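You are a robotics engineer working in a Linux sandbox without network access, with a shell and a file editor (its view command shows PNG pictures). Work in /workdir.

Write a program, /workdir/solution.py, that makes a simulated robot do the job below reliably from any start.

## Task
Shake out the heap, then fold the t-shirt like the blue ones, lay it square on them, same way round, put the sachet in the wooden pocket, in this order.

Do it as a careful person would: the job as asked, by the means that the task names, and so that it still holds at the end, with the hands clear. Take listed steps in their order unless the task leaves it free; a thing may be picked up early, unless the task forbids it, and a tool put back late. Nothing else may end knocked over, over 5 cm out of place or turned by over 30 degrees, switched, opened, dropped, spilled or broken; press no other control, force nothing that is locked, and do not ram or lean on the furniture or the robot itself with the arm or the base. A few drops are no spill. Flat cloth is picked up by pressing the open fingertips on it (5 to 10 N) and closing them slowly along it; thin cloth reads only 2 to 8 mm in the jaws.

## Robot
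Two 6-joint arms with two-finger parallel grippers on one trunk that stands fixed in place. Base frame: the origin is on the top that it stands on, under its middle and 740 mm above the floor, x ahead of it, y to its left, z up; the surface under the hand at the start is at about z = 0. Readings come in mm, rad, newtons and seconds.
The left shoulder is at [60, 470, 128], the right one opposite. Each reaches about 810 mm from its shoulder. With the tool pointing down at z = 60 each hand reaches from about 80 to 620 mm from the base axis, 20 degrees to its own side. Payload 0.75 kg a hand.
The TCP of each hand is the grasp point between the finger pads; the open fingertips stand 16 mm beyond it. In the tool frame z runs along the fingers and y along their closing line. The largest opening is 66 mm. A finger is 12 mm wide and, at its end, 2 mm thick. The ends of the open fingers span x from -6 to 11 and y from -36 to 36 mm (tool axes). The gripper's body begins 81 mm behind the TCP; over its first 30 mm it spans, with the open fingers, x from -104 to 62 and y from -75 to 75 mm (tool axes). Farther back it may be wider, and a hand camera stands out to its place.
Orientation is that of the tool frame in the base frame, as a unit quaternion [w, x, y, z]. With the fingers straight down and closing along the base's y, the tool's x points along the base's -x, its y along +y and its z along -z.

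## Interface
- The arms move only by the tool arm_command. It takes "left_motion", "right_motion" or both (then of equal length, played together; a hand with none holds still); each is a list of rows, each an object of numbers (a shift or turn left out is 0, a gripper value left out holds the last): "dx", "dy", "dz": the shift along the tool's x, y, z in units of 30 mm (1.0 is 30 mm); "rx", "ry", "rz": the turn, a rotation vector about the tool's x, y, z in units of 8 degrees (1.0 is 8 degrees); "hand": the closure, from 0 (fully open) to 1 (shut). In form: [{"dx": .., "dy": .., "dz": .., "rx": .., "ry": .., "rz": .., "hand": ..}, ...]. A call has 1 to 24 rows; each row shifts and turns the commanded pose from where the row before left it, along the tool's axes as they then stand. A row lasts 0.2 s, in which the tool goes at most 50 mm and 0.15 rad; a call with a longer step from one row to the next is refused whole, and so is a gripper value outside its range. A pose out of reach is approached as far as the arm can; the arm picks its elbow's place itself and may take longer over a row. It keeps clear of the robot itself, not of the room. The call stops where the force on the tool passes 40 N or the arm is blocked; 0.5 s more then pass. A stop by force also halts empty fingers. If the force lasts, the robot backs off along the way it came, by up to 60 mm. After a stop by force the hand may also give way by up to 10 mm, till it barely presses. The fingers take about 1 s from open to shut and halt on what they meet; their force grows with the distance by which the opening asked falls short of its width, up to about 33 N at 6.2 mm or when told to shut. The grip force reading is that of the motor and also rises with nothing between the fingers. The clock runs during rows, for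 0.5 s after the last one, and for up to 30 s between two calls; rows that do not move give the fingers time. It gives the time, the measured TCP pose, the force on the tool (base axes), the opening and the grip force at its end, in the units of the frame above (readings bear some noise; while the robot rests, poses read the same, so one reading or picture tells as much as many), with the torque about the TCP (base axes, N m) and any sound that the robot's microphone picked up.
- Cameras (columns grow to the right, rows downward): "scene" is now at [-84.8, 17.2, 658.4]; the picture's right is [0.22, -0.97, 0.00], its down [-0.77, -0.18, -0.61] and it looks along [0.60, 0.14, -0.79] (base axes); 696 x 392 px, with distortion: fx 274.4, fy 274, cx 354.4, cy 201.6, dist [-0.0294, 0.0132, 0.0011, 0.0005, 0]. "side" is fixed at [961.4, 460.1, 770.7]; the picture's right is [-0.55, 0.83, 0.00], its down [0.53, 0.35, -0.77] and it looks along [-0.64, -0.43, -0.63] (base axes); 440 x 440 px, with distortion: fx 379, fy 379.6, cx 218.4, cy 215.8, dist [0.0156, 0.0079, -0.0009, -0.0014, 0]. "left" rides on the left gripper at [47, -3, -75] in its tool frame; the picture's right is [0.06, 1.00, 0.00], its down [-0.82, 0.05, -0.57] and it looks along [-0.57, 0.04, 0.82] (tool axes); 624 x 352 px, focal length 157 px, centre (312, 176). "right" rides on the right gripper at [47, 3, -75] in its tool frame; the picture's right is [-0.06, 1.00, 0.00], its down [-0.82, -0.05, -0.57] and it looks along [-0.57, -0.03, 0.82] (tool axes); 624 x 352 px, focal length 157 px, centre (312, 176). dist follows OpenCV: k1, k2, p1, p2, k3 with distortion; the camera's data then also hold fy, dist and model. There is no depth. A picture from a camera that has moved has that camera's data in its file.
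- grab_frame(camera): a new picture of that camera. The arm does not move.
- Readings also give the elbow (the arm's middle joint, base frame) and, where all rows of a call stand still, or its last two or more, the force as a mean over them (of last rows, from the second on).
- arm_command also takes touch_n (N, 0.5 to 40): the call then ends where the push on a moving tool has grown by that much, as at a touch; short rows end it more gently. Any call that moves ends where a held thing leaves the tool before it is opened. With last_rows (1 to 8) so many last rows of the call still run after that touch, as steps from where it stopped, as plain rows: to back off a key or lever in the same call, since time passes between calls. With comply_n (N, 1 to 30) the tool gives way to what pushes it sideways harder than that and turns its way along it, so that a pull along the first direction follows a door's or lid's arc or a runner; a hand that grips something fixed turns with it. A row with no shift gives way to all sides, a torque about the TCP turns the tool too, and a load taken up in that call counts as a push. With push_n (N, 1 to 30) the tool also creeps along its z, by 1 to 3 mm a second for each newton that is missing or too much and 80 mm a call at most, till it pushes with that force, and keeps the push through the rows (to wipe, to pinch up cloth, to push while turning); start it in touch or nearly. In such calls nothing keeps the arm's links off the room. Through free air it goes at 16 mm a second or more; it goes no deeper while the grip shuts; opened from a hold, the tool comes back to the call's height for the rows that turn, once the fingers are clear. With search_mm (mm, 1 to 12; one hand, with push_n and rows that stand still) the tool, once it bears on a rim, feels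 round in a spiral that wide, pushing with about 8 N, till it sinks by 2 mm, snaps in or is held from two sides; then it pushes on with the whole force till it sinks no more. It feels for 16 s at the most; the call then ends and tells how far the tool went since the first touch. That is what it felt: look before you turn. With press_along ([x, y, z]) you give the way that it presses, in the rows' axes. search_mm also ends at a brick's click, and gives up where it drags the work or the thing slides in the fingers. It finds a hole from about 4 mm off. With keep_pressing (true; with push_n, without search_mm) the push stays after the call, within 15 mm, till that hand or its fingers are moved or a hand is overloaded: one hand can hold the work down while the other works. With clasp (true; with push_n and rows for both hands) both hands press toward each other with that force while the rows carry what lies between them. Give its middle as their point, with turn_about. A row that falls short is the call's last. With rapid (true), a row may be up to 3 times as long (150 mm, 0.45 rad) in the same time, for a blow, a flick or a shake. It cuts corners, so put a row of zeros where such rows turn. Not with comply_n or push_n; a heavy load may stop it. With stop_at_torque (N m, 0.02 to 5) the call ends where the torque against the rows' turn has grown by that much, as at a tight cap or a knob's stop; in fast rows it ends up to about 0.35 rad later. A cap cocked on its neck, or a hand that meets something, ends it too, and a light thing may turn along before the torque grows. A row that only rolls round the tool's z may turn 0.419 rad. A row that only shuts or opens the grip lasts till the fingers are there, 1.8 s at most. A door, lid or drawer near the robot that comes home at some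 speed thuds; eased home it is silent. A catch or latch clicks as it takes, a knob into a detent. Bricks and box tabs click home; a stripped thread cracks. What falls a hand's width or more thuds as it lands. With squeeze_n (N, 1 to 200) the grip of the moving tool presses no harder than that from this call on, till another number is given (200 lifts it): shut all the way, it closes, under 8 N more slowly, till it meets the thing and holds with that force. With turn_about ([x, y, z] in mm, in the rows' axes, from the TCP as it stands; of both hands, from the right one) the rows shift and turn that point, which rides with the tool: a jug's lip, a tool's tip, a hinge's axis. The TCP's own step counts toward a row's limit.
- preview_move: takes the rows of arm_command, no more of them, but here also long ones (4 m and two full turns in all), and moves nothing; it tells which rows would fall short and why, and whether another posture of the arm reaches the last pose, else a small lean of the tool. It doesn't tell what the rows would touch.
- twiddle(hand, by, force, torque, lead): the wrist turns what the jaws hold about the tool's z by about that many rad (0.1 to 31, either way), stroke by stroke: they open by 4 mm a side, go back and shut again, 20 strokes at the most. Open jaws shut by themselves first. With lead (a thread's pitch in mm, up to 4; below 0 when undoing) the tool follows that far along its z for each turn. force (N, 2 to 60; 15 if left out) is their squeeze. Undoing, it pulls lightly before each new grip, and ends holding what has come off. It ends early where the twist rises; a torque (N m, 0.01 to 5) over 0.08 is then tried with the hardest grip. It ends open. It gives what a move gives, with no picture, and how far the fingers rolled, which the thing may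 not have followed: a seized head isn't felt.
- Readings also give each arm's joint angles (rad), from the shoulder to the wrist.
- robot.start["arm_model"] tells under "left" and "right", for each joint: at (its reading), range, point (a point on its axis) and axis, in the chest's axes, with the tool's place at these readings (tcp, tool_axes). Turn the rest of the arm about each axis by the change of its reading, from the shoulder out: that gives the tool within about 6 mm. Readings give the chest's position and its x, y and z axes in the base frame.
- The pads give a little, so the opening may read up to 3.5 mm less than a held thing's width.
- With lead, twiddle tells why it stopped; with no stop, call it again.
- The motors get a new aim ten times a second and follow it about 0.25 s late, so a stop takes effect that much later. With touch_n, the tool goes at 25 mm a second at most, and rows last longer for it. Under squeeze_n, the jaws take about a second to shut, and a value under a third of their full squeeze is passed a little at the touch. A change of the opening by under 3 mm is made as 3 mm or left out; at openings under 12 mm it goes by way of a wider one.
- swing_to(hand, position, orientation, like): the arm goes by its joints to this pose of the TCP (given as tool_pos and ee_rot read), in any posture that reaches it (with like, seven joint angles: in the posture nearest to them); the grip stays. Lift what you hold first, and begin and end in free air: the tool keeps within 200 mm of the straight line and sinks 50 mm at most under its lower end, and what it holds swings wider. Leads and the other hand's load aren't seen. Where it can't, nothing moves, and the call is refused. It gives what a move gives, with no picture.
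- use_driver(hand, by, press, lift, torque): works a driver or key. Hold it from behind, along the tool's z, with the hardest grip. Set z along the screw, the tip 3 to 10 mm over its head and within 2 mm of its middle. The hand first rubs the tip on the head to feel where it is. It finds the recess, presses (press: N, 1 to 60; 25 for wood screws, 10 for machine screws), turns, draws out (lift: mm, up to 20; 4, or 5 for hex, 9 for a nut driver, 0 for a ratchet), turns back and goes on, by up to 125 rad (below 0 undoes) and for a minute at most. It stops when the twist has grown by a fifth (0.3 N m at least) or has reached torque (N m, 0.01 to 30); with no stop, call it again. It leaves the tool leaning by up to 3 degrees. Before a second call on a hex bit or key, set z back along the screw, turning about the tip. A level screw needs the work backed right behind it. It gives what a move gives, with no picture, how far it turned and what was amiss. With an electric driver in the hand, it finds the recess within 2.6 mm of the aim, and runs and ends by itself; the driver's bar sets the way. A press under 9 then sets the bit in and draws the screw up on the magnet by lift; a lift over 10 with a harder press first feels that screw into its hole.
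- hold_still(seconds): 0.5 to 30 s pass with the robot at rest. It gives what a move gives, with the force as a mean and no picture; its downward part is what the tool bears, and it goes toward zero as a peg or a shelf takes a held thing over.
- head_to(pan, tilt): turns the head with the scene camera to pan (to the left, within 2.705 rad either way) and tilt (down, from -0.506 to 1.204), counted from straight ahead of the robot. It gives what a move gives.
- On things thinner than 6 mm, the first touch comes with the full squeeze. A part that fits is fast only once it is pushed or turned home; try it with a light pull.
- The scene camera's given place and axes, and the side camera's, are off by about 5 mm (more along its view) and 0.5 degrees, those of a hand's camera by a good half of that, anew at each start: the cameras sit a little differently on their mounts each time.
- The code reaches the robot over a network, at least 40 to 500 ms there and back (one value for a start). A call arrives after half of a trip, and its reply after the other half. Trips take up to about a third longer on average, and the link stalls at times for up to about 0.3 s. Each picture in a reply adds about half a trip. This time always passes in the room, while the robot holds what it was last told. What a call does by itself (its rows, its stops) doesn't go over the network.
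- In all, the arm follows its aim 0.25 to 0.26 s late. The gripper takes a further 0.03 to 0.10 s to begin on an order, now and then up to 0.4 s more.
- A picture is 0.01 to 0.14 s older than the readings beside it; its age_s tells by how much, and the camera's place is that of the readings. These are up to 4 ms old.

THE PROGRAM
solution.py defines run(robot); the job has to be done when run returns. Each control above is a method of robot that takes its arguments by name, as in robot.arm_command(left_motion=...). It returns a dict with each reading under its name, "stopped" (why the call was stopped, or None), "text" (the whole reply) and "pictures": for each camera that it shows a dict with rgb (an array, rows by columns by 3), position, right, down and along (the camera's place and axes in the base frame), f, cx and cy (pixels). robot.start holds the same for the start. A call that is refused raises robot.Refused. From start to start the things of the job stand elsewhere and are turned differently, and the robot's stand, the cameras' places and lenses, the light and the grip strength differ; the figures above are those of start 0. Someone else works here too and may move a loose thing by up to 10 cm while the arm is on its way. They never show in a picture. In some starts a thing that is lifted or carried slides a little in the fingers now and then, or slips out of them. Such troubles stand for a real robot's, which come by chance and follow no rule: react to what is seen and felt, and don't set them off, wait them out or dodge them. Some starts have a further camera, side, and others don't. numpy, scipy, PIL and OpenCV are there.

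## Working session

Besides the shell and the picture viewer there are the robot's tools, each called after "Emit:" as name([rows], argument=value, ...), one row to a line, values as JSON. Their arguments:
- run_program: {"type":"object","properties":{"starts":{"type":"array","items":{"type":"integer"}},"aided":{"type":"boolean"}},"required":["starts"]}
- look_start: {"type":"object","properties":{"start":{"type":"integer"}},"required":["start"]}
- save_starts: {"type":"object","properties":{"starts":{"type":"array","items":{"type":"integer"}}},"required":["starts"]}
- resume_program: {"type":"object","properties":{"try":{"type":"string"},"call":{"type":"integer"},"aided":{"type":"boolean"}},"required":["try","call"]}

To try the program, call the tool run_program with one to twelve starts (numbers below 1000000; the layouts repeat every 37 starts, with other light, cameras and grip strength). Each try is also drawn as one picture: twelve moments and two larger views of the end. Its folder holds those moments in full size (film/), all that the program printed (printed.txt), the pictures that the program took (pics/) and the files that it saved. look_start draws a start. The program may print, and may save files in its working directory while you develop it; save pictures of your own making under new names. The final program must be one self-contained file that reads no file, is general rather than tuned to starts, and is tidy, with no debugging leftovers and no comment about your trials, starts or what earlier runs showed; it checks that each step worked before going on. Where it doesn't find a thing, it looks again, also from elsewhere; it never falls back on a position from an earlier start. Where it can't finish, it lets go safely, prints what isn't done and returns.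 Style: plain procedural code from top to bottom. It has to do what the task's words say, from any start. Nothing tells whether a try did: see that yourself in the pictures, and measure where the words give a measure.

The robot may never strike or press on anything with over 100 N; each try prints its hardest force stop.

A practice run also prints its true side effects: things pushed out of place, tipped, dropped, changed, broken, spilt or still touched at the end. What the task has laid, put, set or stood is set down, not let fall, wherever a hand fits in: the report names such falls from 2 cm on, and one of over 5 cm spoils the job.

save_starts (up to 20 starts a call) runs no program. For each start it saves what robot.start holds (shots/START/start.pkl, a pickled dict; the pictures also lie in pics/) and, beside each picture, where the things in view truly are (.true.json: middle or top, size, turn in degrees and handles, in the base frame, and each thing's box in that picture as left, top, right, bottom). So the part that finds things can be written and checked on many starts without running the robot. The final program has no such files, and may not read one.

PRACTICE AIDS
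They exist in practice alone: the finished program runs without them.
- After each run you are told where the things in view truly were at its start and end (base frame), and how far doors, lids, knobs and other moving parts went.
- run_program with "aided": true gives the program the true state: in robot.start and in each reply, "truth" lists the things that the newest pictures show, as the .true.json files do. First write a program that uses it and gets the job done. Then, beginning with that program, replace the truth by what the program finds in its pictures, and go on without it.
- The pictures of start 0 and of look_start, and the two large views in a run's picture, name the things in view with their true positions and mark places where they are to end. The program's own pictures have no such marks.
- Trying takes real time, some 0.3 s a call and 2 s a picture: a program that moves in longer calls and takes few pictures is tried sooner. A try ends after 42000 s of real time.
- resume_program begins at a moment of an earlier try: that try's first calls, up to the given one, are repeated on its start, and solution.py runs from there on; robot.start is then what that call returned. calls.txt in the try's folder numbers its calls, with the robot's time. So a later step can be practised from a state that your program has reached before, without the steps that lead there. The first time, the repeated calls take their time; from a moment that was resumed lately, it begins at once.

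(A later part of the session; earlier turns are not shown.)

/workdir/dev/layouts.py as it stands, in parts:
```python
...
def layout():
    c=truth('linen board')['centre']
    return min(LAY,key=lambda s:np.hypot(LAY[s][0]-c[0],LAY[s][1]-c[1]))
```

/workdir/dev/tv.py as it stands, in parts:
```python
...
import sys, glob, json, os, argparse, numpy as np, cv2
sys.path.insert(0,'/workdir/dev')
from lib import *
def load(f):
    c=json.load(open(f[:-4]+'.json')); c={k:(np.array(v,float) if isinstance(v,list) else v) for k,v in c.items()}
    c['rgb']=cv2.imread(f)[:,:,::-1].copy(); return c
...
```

View /workdir/view/m.png

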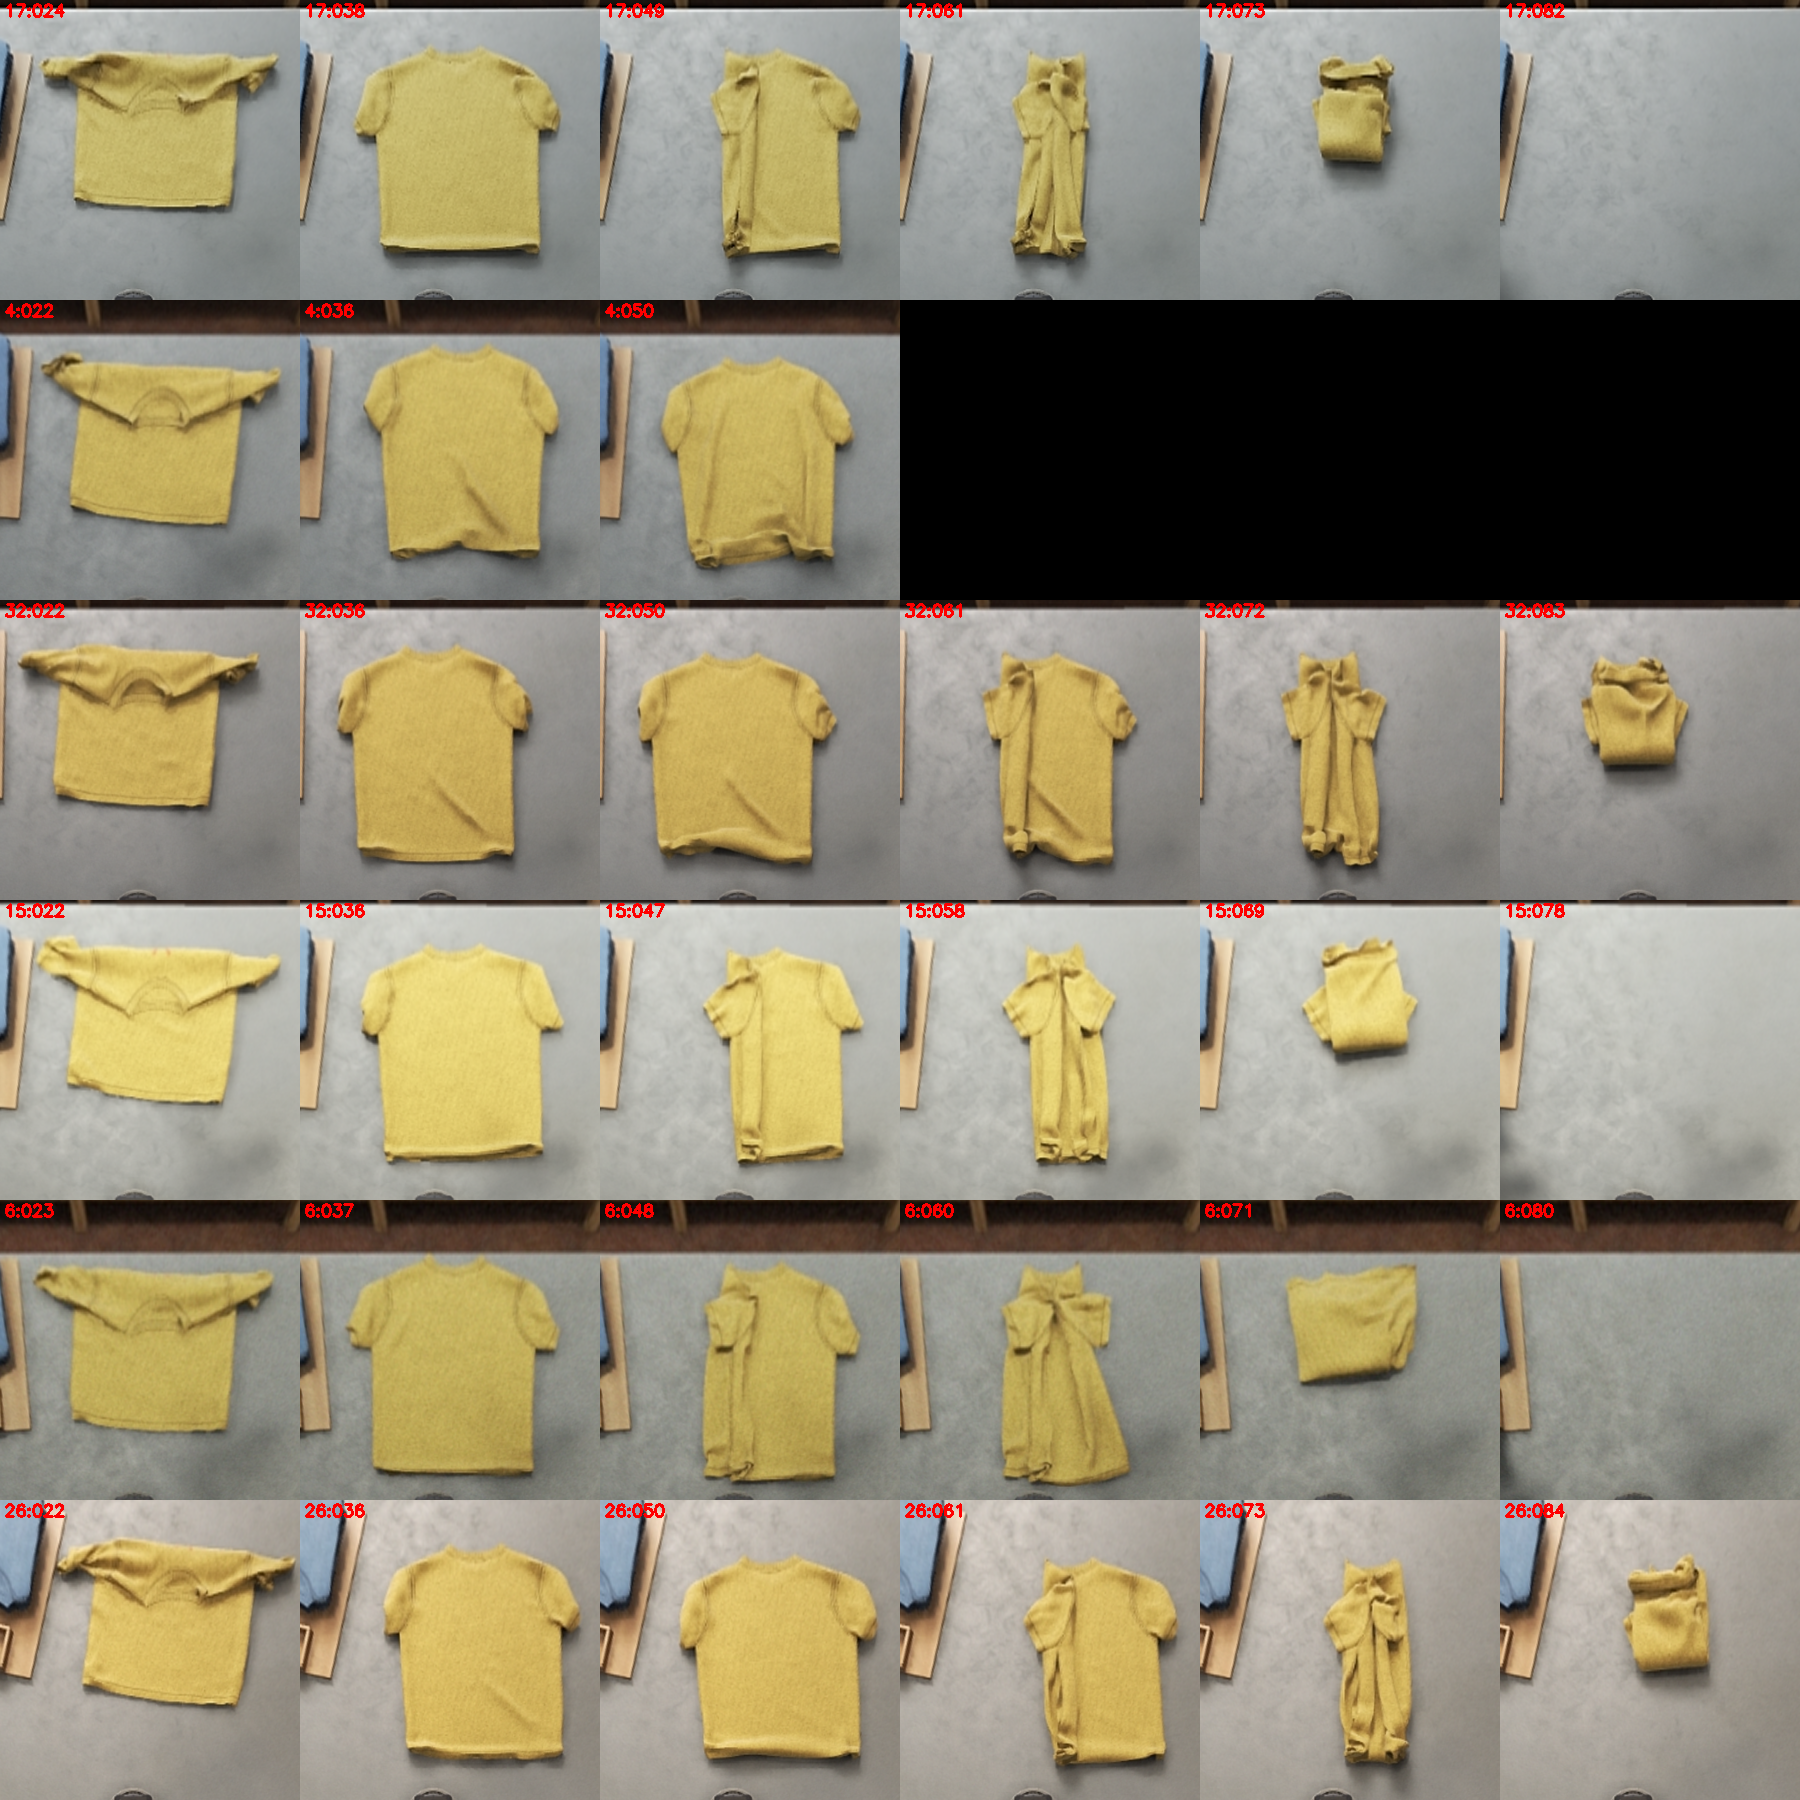

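View /workdir/view/m2.png

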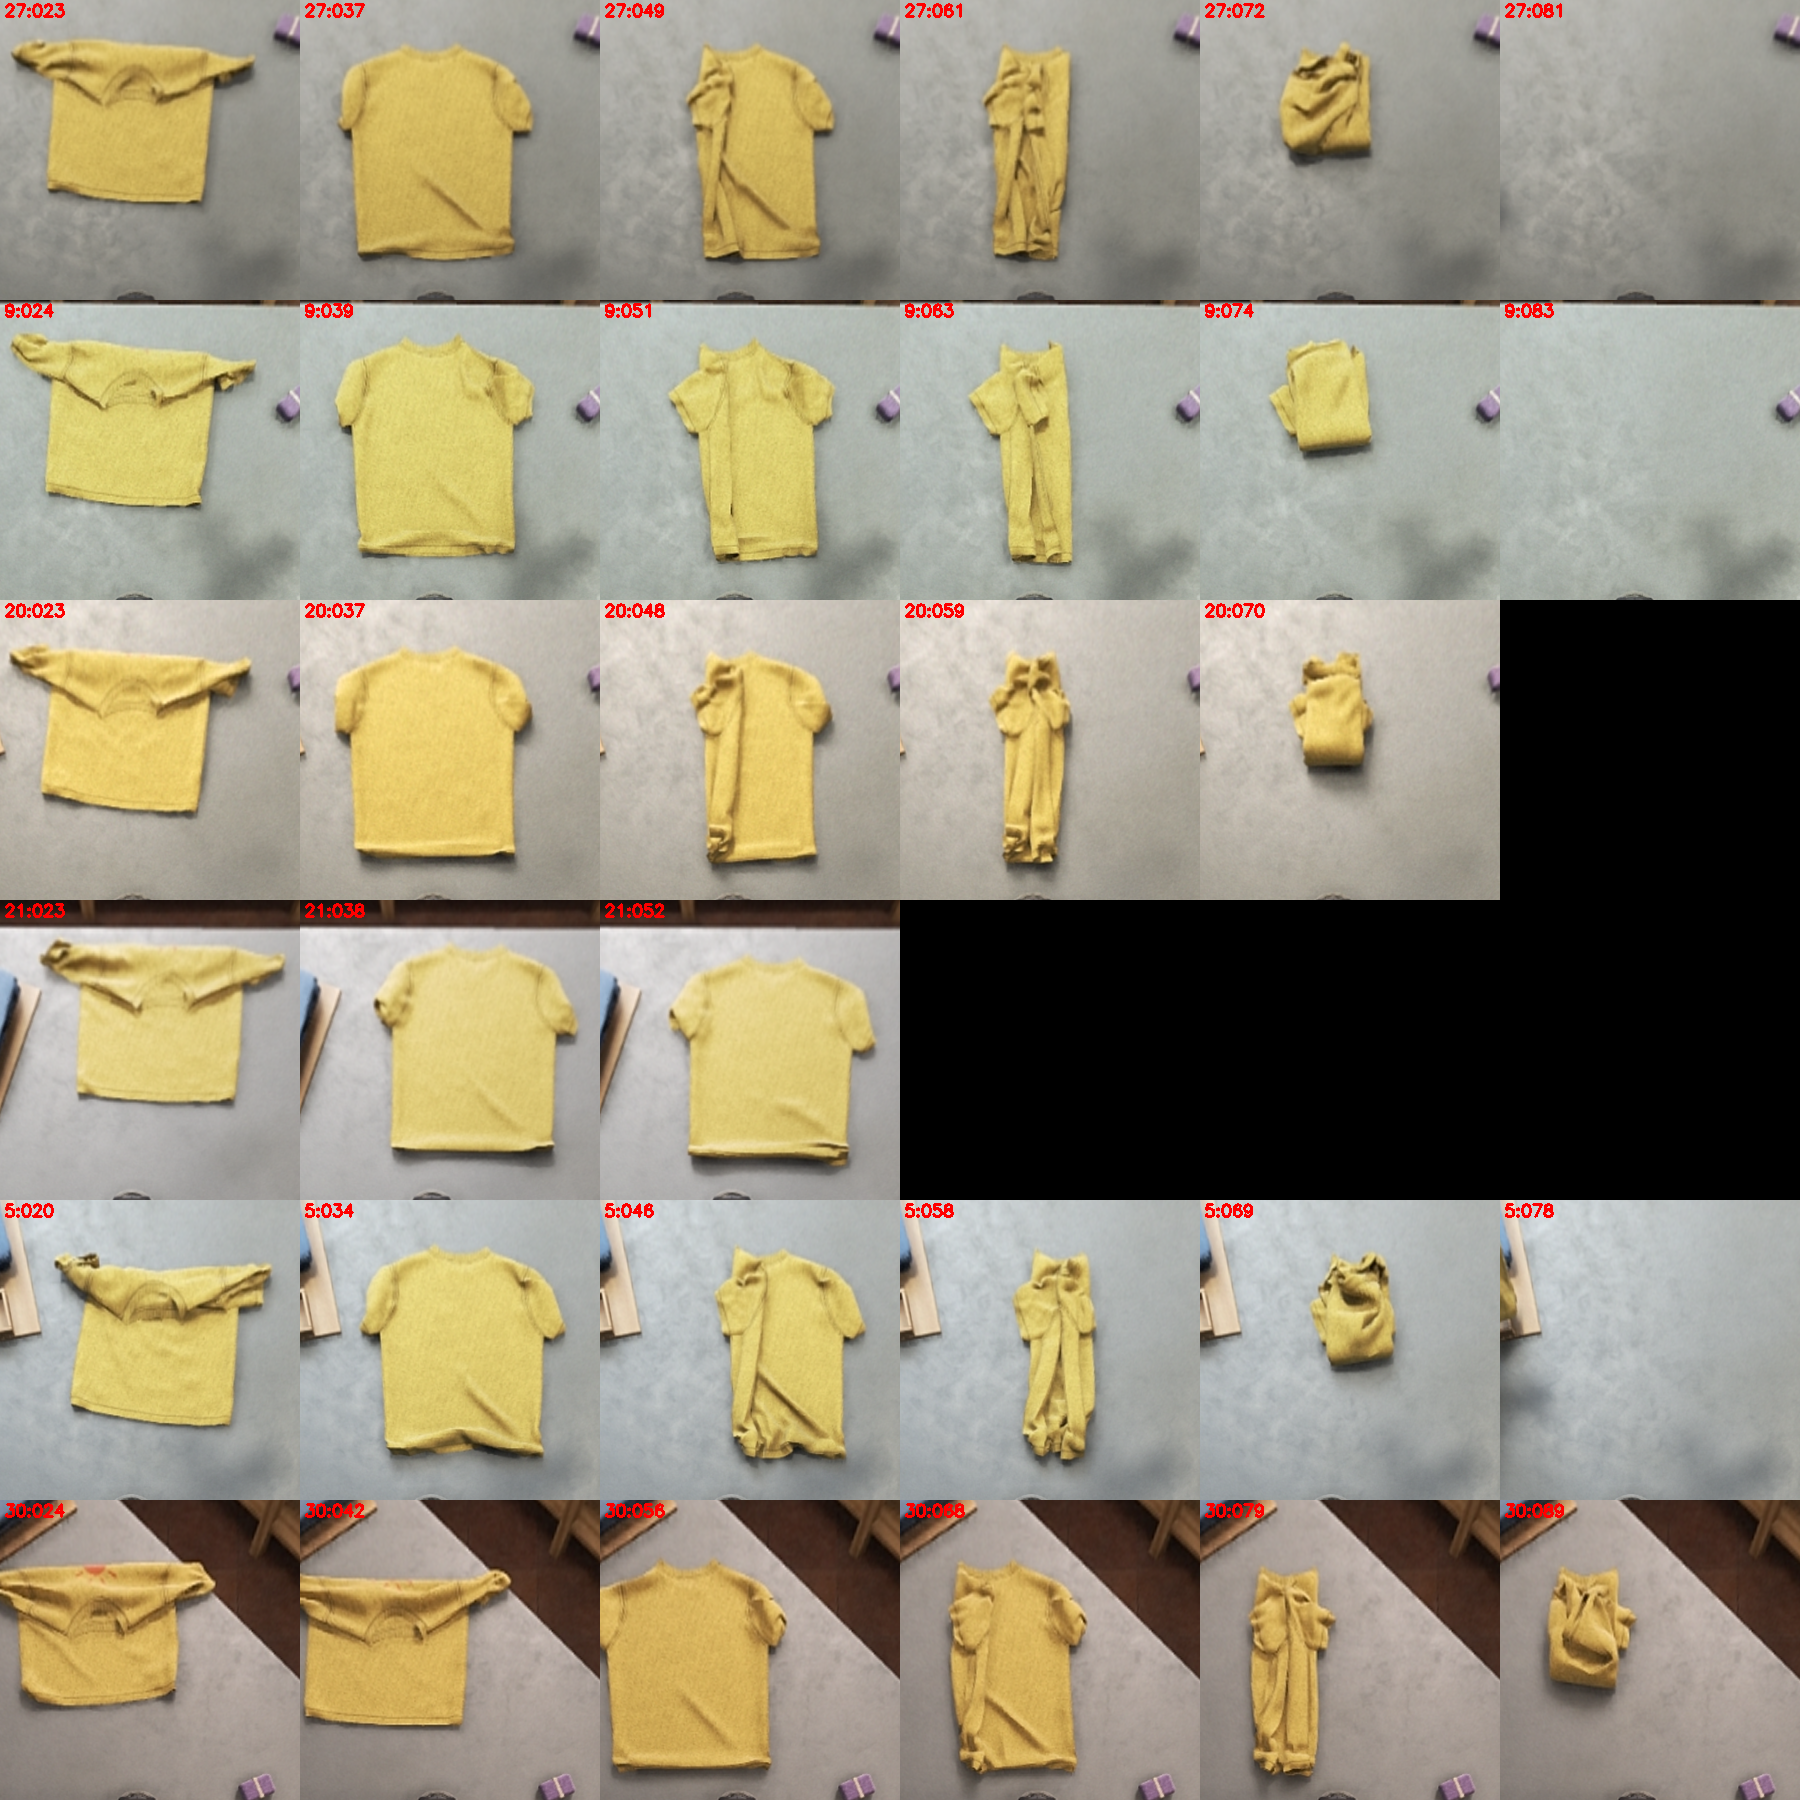

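```bash
cd /workdir; ls runs/007_start9/pics | tr '\n' ' ' | sed 's/[0-9]*_[a-z]*.json//g; s/[0-9]*_[a-z]*.true.json//g'; python3 dev/tv.py -s 440 -c side -w 4 runs/007_start9 -k : -o view/m.png; python3 dev/tv.py -s 640 -c scene -b 100,580,-240,240 -w 3 runs/007_start9 -k 2:5 -o view/m2.png
```

```text
 000_left.png  000_right.png  000_scene.png  000_side.png  003_scene.png  005_left.png  006_right.png  020_side.png  024_scene.png  026_left.png  027_right.png  035_side.png  039_scene.png  041_right.png  042_left.png  048_side.png  051_scene.png  053_left.png  054_right.png  060_side.png  063_scene.png  065_left.png  066_right.png  071_side.png  074_scene.png  076_left.png  080_left.png  082_side.png  083_scene.png  085_side.png  087_scene.png  088_side.png 
```

View /workdir/view/m.png

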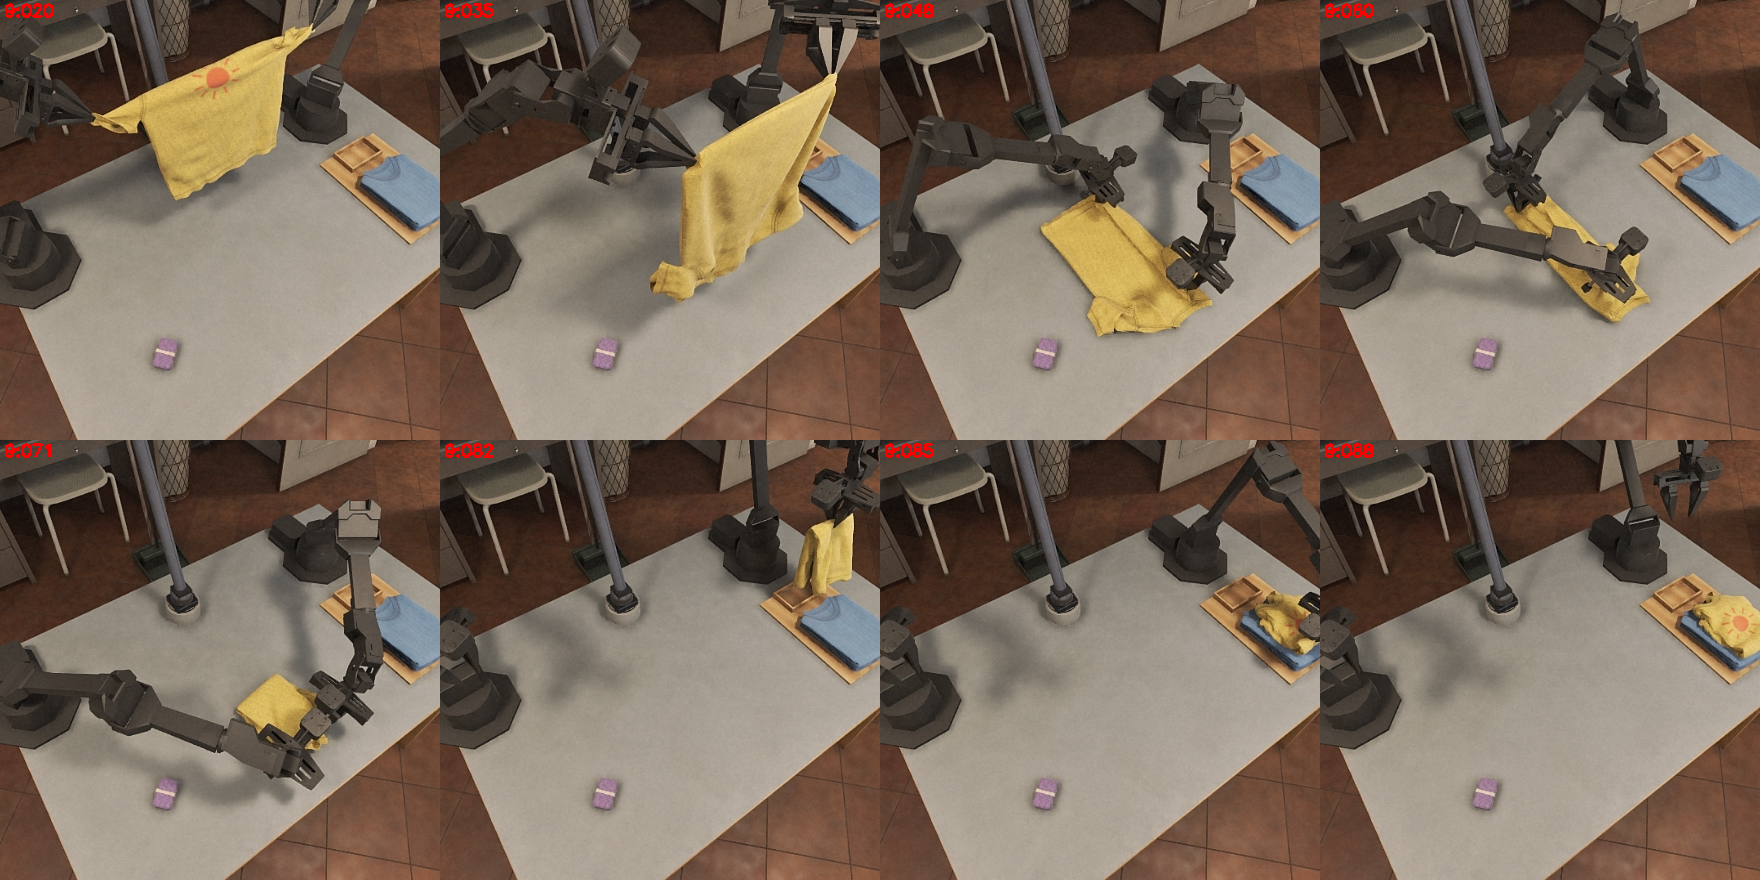

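View /workdir/view/m2.png

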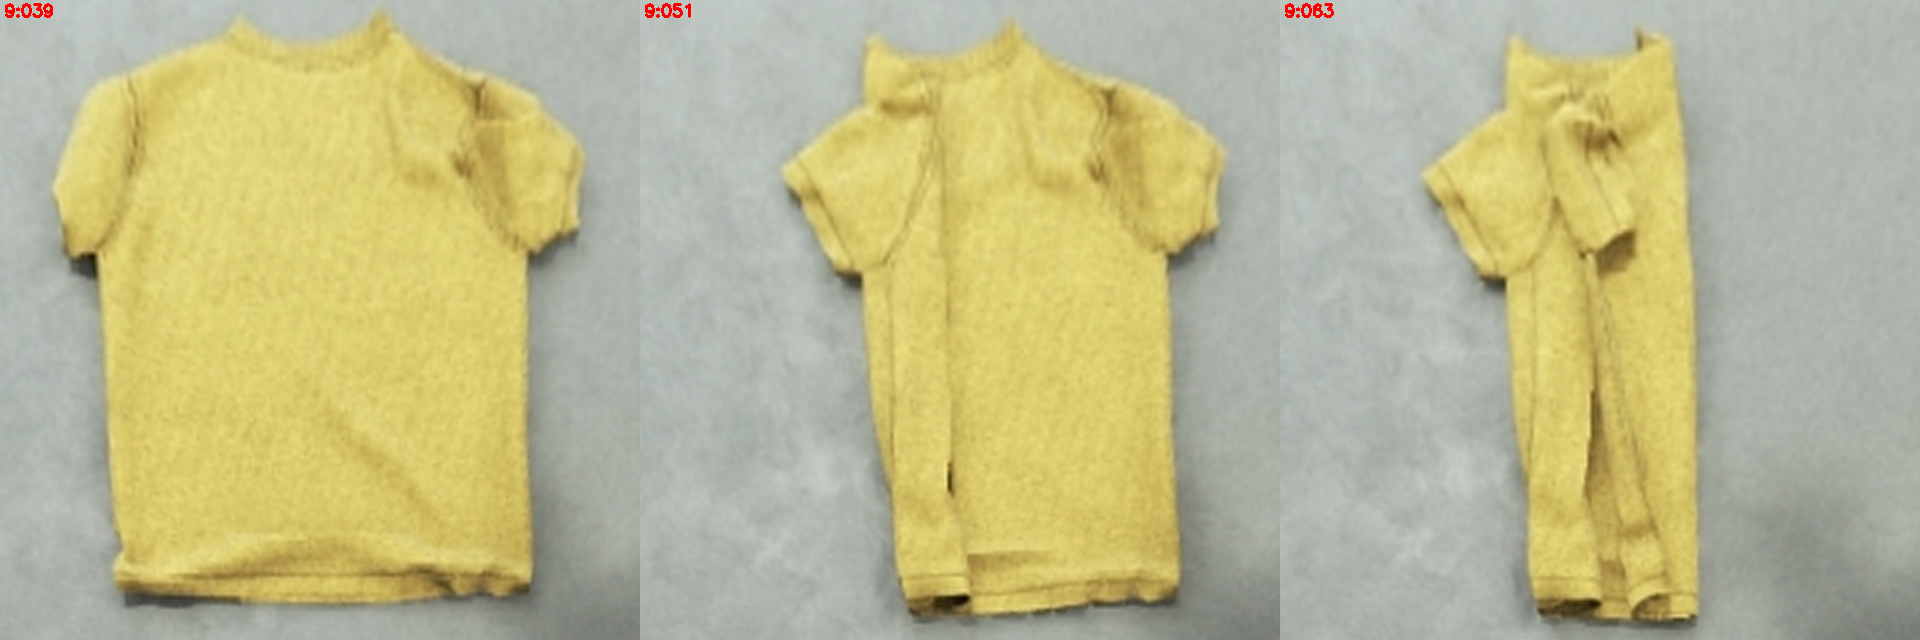

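```bash
cd /workdir; grep -E "fold side|match|folded edge|strip|fold hem|packet|STOP|unreach|no reach" runs/007_start9/printed.txt | cut -c1-220; ls runs/007_start9/film; cat runs/007_start9/calls.txt | sed -n 36,66p | cut -c1-150; python3 - <<'E'
import cv2,numpy as np
R='runs/007_start9/pics/'
a=cv2.imread(R+'048_side.png')[160:360,120:360]; b=cv2.imread(R+'060_side.png')[160:360,120:360]
top=np.hstack([cv2.resize(x,None,fx=3.5,fy=3.5,interpolation=cv2.INTER_CUBIC) for x in(a,b)])
c=np.hstack([cv2.resize(cv2.imread(R+f),(840,474),interpolation=cv2.INTER_CUBIC) for f in('042_left.png','041_right.png')])
cv2.imwrite('view/m.png',np.vstack([top,c]))
E
```

```text
   match left [ -2. -10.] miss 40 of 2328
   match right [6. 4.] miss 40 of 2383
fold side 1 line 92.0 hem [ 25. 144.] sleeve [368. 151.]
   match right [0. 4.] miss 52 of 2438
   match left [-14.  -8.] miss 36 of 2242
  folded edge (array([42.40419801,  0.16500436]), 10.054298040865538) other (array([-1.61024032e+02,  3.45849469e-04]), 0.7927840809981817)
fold side -1 line 92.0 hem [  6. 150.] sleeve [317. 192.]
   unreachable? left [ 138. -157.   68.] [-1.44057465  0.96678897  0.5621768  -0.02335775  1.35185736  0.09028289]
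   match left [ 0. -8.] miss 29 of 2360
   match right [0. 2.] miss 34 of 2303
  folded edge (array([-7.22991743e+01, -2.78217327e-03]), 1.6280139409508025) other (array([53.99608451,  0.05497525]), 0.9756011639421924)
strip l [46.81  0.13] 11.3 r [-72.3  -0. ] 1.6 ext [-30. -82.] [415. 113.]
fold hem {'left': array([-5., 49.]), 'right': array([-18., -42.])} line 186.50299298015068
   match left [ 2. -6.] miss 54 of 2619
   match right [ 4. -2.] miss 99 of 2715
packet length 214 width 174 mid 6 slopes 0.045 -0.025
   match left [-12. -12.] miss 75 of 2785
00_0s.png
01_11s.png
02_29s.png
03_38s.png
04_56s.png
05_66s.png
06_85s.png
07_92s.png
08_106s.png
09_118s.png
10_136s.png
11_144s.png
36 80.5 s arm_command
37 80.9 s grab_frame
38 84.9 s arm_command
39 85.2 s grab_frame
40 88.5 s arm_command
41 88.8 s grab_frame
42 89.5 s grab_frame
43 91.9 s arm_command
44 98.0 s arm_command
45 100.9 s arm_command
46 101.2 s grab_frame
47 105.8 s arm_command
48 106.2 s grab_frame
49 108.9 s arm_command
50 109.3 s grab_frame
51 110.0 s grab_frame
52 111.8 s arm_command
53 113.7 s arm_command
54 117.4 s arm_command
55 117.7 s grab_frame
56 121.4 s arm_command
57 121.8 s grab_frame
58 124.9 s arm_command
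59 125.3 s grab_frame
60 127.1 s arm_command
61 129.4 s arm_command
62 129.8 s grab_frame
63 134.8 s arm_command
64 135.2 s grab_frame
65 135.7 s grab_frame
66 139.2 s arm_command
```

View /workdir/view/m.png

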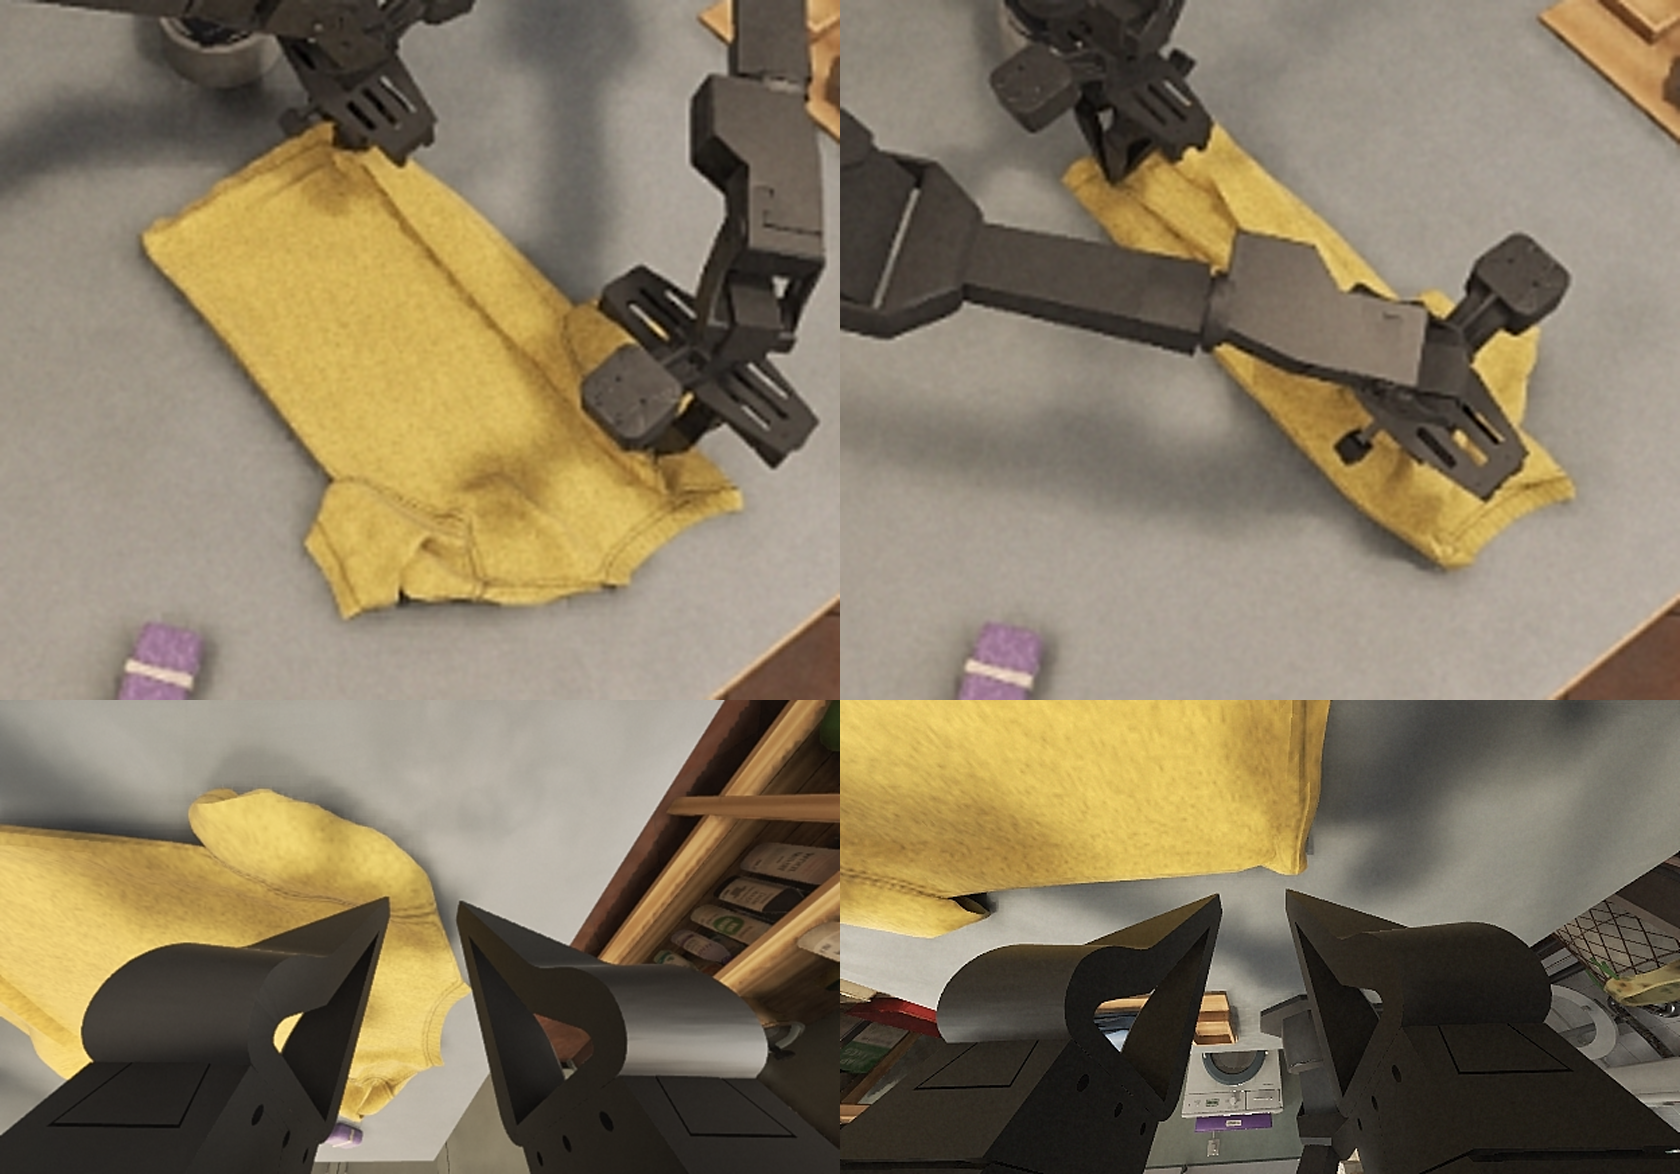

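```bash
cd /workdir; cat > dev/fin.py <<'E'
"""fin.py runs.. : last scene picture about the pile, as top view on z=70, with side crop"""
import sys,glob,re; sys.path.insert(0,'/workdir/dev')
from tv import *
ims=[]
for r in sys.argv[1:]:
    f=sorted(glob.glob(r+'/pics/*_scene.png'))[-1]; c=load(f)
    t=json.load(open(f"/workdir/shots/{int(r.rstrip('/').split('start')[-1])%37}/pics/000_scene.true.json"))['things']
    p=[x for x in t if x['name']=='linen board'][0]['centre']
    im=top(c,65,(p[0]-140,p[0]+230),(p[1]-185,p[1]+185),370/400)[:400,:400,::-1].copy()
    cv2.putText(im,r.split('/')[-1],(4,16),0,0.55,(0,0,255),2); ims.append(im)
while len(ims)%4: ims.append(ims[0]*0)
cv2.imwrite('/workdir/view/m.png',np.vstack([np.hstack(ims[i:i+4]) for i in range(0,len(ims),4)]))
E
python3 dev/fin.py runs/007_start{17,32,15,6,26,27,9,5}
```

```text
(no output)
```

View /workdir/view/m.png

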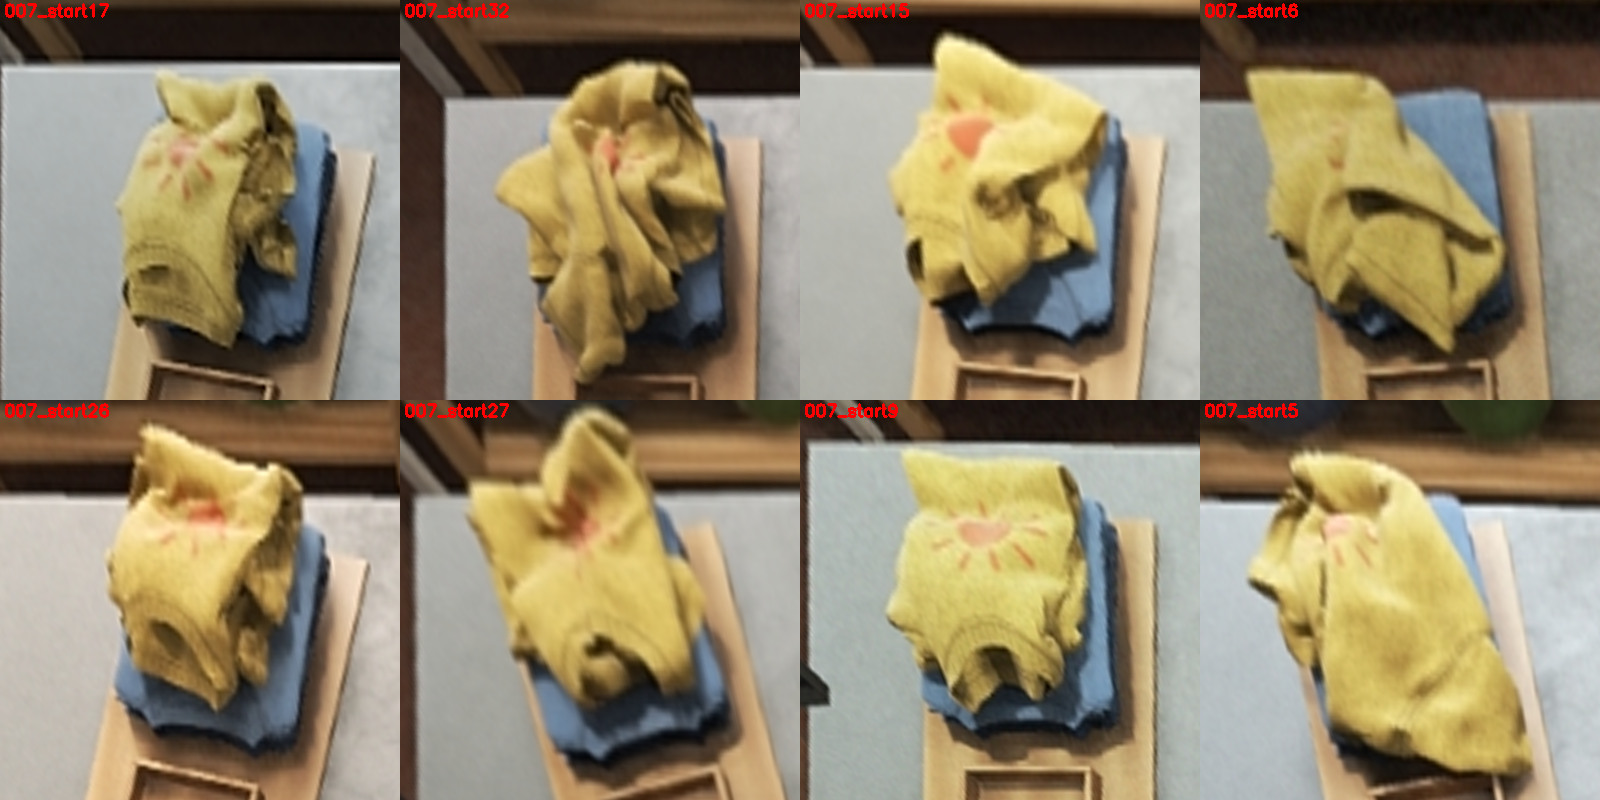

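```bash
cd /workdir
for s in 9 6 15 27; do echo $s; grep -n "" runs/007_start$s/calls.txt | sed -n '24,36p' | cut -d: -f2 | tr '\n' ';'; echo; ls runs/007_start$s/pics/*_scene.png | tr '\n' ' '; echo; done; head -3 runs/007_start9/calls.txt; grep -nE "err=|unreach|no reach|STOP" runs/007_start30/printed.txt | cut -c1-150 | sed -n '18,44p'
```

```text
9
24 49.3 s arm_command;25 53.2 s arm_command;26 55.9 s arm_command;27 56.3 s grab_frame;28 61.9 s arm_command;29 65.2 s arm_command;30 65.5 s grab_frame;31 68.7 s arm_command;32 69.1 s grab_frame;33 69.8 s grab_frame;34 71.6 s arm_command;35 77.7 s arm_command;36 80.5 s arm_command;
runs/007_start9/pics/000_scene.png runs/007_start9/pics/003_scene.png runs/007_start9/pics/024_scene.png runs/007_start9/pics/039_scene.png runs/007_start9/pics/051_scene.png runs/007_start9/pics/063_scene.png runs/007_start9/pics/074_scene.png runs/007_start9/pics/083_scene.png runs/007_start9/pics/087_scene.png 
6
24 40.4 s arm_command;25 44.3 s arm_command;26 46.9 s arm_command;27 47.1 s grab_frame;28 52.0 s arm_command;29 55.1 s arm_command;30 55.4 s grab_frame;31 58.4 s arm_command;32 58.6 s grab_frame;33 59.2 s grab_frame;34 60.9 s arm_command;35 62.8 s arm_command;36 65.6 s arm_command;
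runs/007_start6/pics/000_scene.png runs/007_start6/pics/003_scene.png runs/007_start6/pics/023_scene.png runs/007_start6/pics/037_scene.png runs/007_start6/pics/048_scene.png runs/007_start6/pics/060_scene.png runs/007_start6/pics/071_scene.png runs/007_start6/pics/080_scene.png runs/007_start6/pics/085_scene.png 
15
24 35.7 s arm_command;25 39.5 s arm_command;26 42.0 s arm_command;27 42.1 s grab_frame;28 46.9 s arm_command;29 49.9 s arm_command;30 50.1 s grab_frame;31 52.5 s arm_command;32 52.5 s grab_frame;33 52.8 s grab_frame;34 54.2 s arm_command;35 56.4 s arm_command;36 59.0 s arm_command;
runs/007_start15/pics/000_scene.png runs/007_start15/pics/003_scene.png runs/007_start15/pics/022_scene.png runs/007_start15/pics/036_scene.png runs/007_start15/pics/047_scene.png runs/007_start15/pics/058_scene.png runs/007_start15/pics/069_scene.png runs/007_start15/pics/078_scene.png runs/007_start15/pics/083_scene.png 
27
24 39.2 s arm_command;25 42.9 s arm_command;26 45.2 s arm_command;27 45.4 s grab_frame;28 50.3 s arm_command;29 53.2 s arm_command;30 53.3 s grab_frame;31 56.2 s arm_command;32 56.3 s grab_frame;33 56.8 s grab_frame;34 58.7 s arm_command;35 65.2 s arm_command;36 67.9 s arm_command;
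runs/007_start27/pics/000_scene.png runs/007_start27/pics/003_scene.png runs/007_start27/pics/023_scene.png runs/007_start27/pics/037_scene.png runs/007_start27/pics/049_scene.png runs/007_start27/pics/061_scene.png runs/007_start27/pics/072_scene.png runs/007_start27/pics/081_scene.png runs/007_start27/pics/086_scene.png 
1 2.2 s arm_command
2 3.8 s head_to
3 4.2 s grab_frame
48:    r p=[434.9 -56.2 541.3] err=[-2.7 -4.2  2.4] ang=[0.4 0.3 0.7] F=[-4.8, -4.3, -8.6] w=3.0 g=26.7
51:    l p=[116.7 229.1  26.4] err=[ 5.7 -1.5  2.9] ang=[-0.4 -1.2  0.6] F=[0.2, 0.3, 2.6] w=3.1 g=24.5
52:    r p=[110.2 -43.6  33.4] err=[3.2 1.  9.9] ang=[ 0.9 -0.3 -0.3] F=[0.0, 1.9, 1.5] w=2.9 g=26.8
55:   unreachable? right [118. 234.  66.] [ 1.46556647  1.08030797  0.44566649  0.09432318  1.01134581 -0.16478354]
58:   unreachable? right [112. 244.  38.] None
59:   unreachable? right [112. 244.   6.] [ 1.4772256   1.2129098   0.38032835  0.09054688  0.94329344 -0.15826825]
61:    l p=[452.6 272.2  21. ] err=[ 4.6 -1.8  7.8] ang=[-0.5 -0.7  0.3] F=[0.6, 0.6, 2.2] w=31.0 g=0.0
62:    r p=[114.3 248.7  29.4] err=[ 2.   4.8 23. ] ang=[ 2.2 -0.3 -0.2] F=[0.9, 5.1, 12.6] w=30.8 g=0.1
64:    l p=[453.3 269.6  18.2] err=[ 5.3 -4.4 12.9] ang=[-0.8 -1.3 -0.2] F=[-0.9, -0.3, 14.4] w=2.1 g=29.6
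65:    r p=[110.3 247.7  28.6] err=[-2.   3.8 16.2] ang=[ 1.6 -0.1  0.2] F=[0.1, 4.6, 10.9] w=7.3 g=3.0
67:    l p=[455.7 109.   26. ] err=[1.9 2.8 3. ] ang=[ 0.5 -0.2  0.1] F=[-6.4, 4.9, 0.4] w=2.1 g=29.9
68:    r p=[115.2 145.9  26.7] err=[-0.5  1.8  4.2] ang=[ 0.6 -0.6 -0. ] F=[1.2, 12.2, 8.3] w=3.0 g=27.3
75:    l p=[120.6 -64.2  16.7] err=[ 2.9 -3.   5.4] ang=[-0.3 -1.1 -0.1] F=[0.3, -1.6, 7.8] w=30.3 g=0.8
76:    r p=[440.6 -39.3  20.2] err=[-1.4  2.7  8.8] ang=[0.7 0.1 0.3] F=[4.2, 6.2, 12.3] w=31.3 g=0.5
78:    l p=[123.6 -65.8  16.9] err=[ 5.9 -4.6  7.3] ang=[-1.  -1.3 -0.2] F=[1.6, -0.5, 9.8] w=3.1 g=30.1
79:    r p=[439.7 -39.8  20.8] err=[-2.3  2.2  4.4] ang=[0.5 0.2 0.5] F=[-4.9, -4.2, 1.8] w=3.4 g=30.0
81:    l p=[117.4  66.9  22.7] err=[ 4.2 -3.2  0.2] ang=[ 0.1 -1.  -0.4] F=[0.9, -2.7, 9.2] w=3.1 g=29.6
82:    r p=[439.7  77.9  33.9] err=[ 1.8  1.  13.3] ang=[ 1.1 -0.4 -0.2] F=[5.6, 4.3, 11.2] w=3.4 g=29.9
90:    l p=[113.5 154.5  32.5] err=[ 4.3 -1.6 17. ] ang=[-0.3 -1.1 -0.2] F=[0.4, -0.2, 2.7] w=40.2 g=0.1
91:    r p=[98.8 60.5 44.9] err=[ 2.9  0.2 32.2] ang=[ 0.6 -0.5 -0. ] F=[0.6, 1.5, 2.9] w=40.4 g=0.1
93:    l p=[113.5 154.3  26.4] err=[ 4.3 -1.8 16.4] ang=[-0.3 -1.1 -0.2] F=[0.6, 0.1, 2.4] w=40.2 g=0.0
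94:    r p=[98.3 60.6 44.3] err=[ 2.4  0.3 40.4] ang=[ 0.6 -0.5 -0. ] F=[-0.5, 2.1, 1.2] w=40.4 g=0.0
96:    l p=[436.9 154.2  47.9] err=[-1.6 -0.3 18. ] ang=[ 0.3 -0.2 -0.4] F=[-3.5, 1.9, 1.8] w=3.0 g=30.2
97:    r p=[437.4  59.6  70.8] err=[-1.4  1.  40.9] ang=[ 0.3 -0.1  0.7] F=[2.1, 2.4, 1.1] w=1.8 g=30.2
103:    l p=[288.9  97.6  35. ] err=[ 4.7 -1.1 19.8] ang=[-0.2 -1.  -0. ] F=[0.6, 0.3, 1.5] w=60.0 g=0.1
104:    r p=[ 194.8 -427.9  308.7] err=[-0.2 -5.6 28.7] ang=[1.1 0.3 0.3] F=[1.6, 2.2, -0.9] w=29.8 g=0.0
106:    l p=[288.9  97.1  25.9] err=[ 4.7 -1.6 19.4] ang=[-0.2 -1.  -0. ] F=[-0.9, -1.1, 5.7] w=7.0 g=25.1
```

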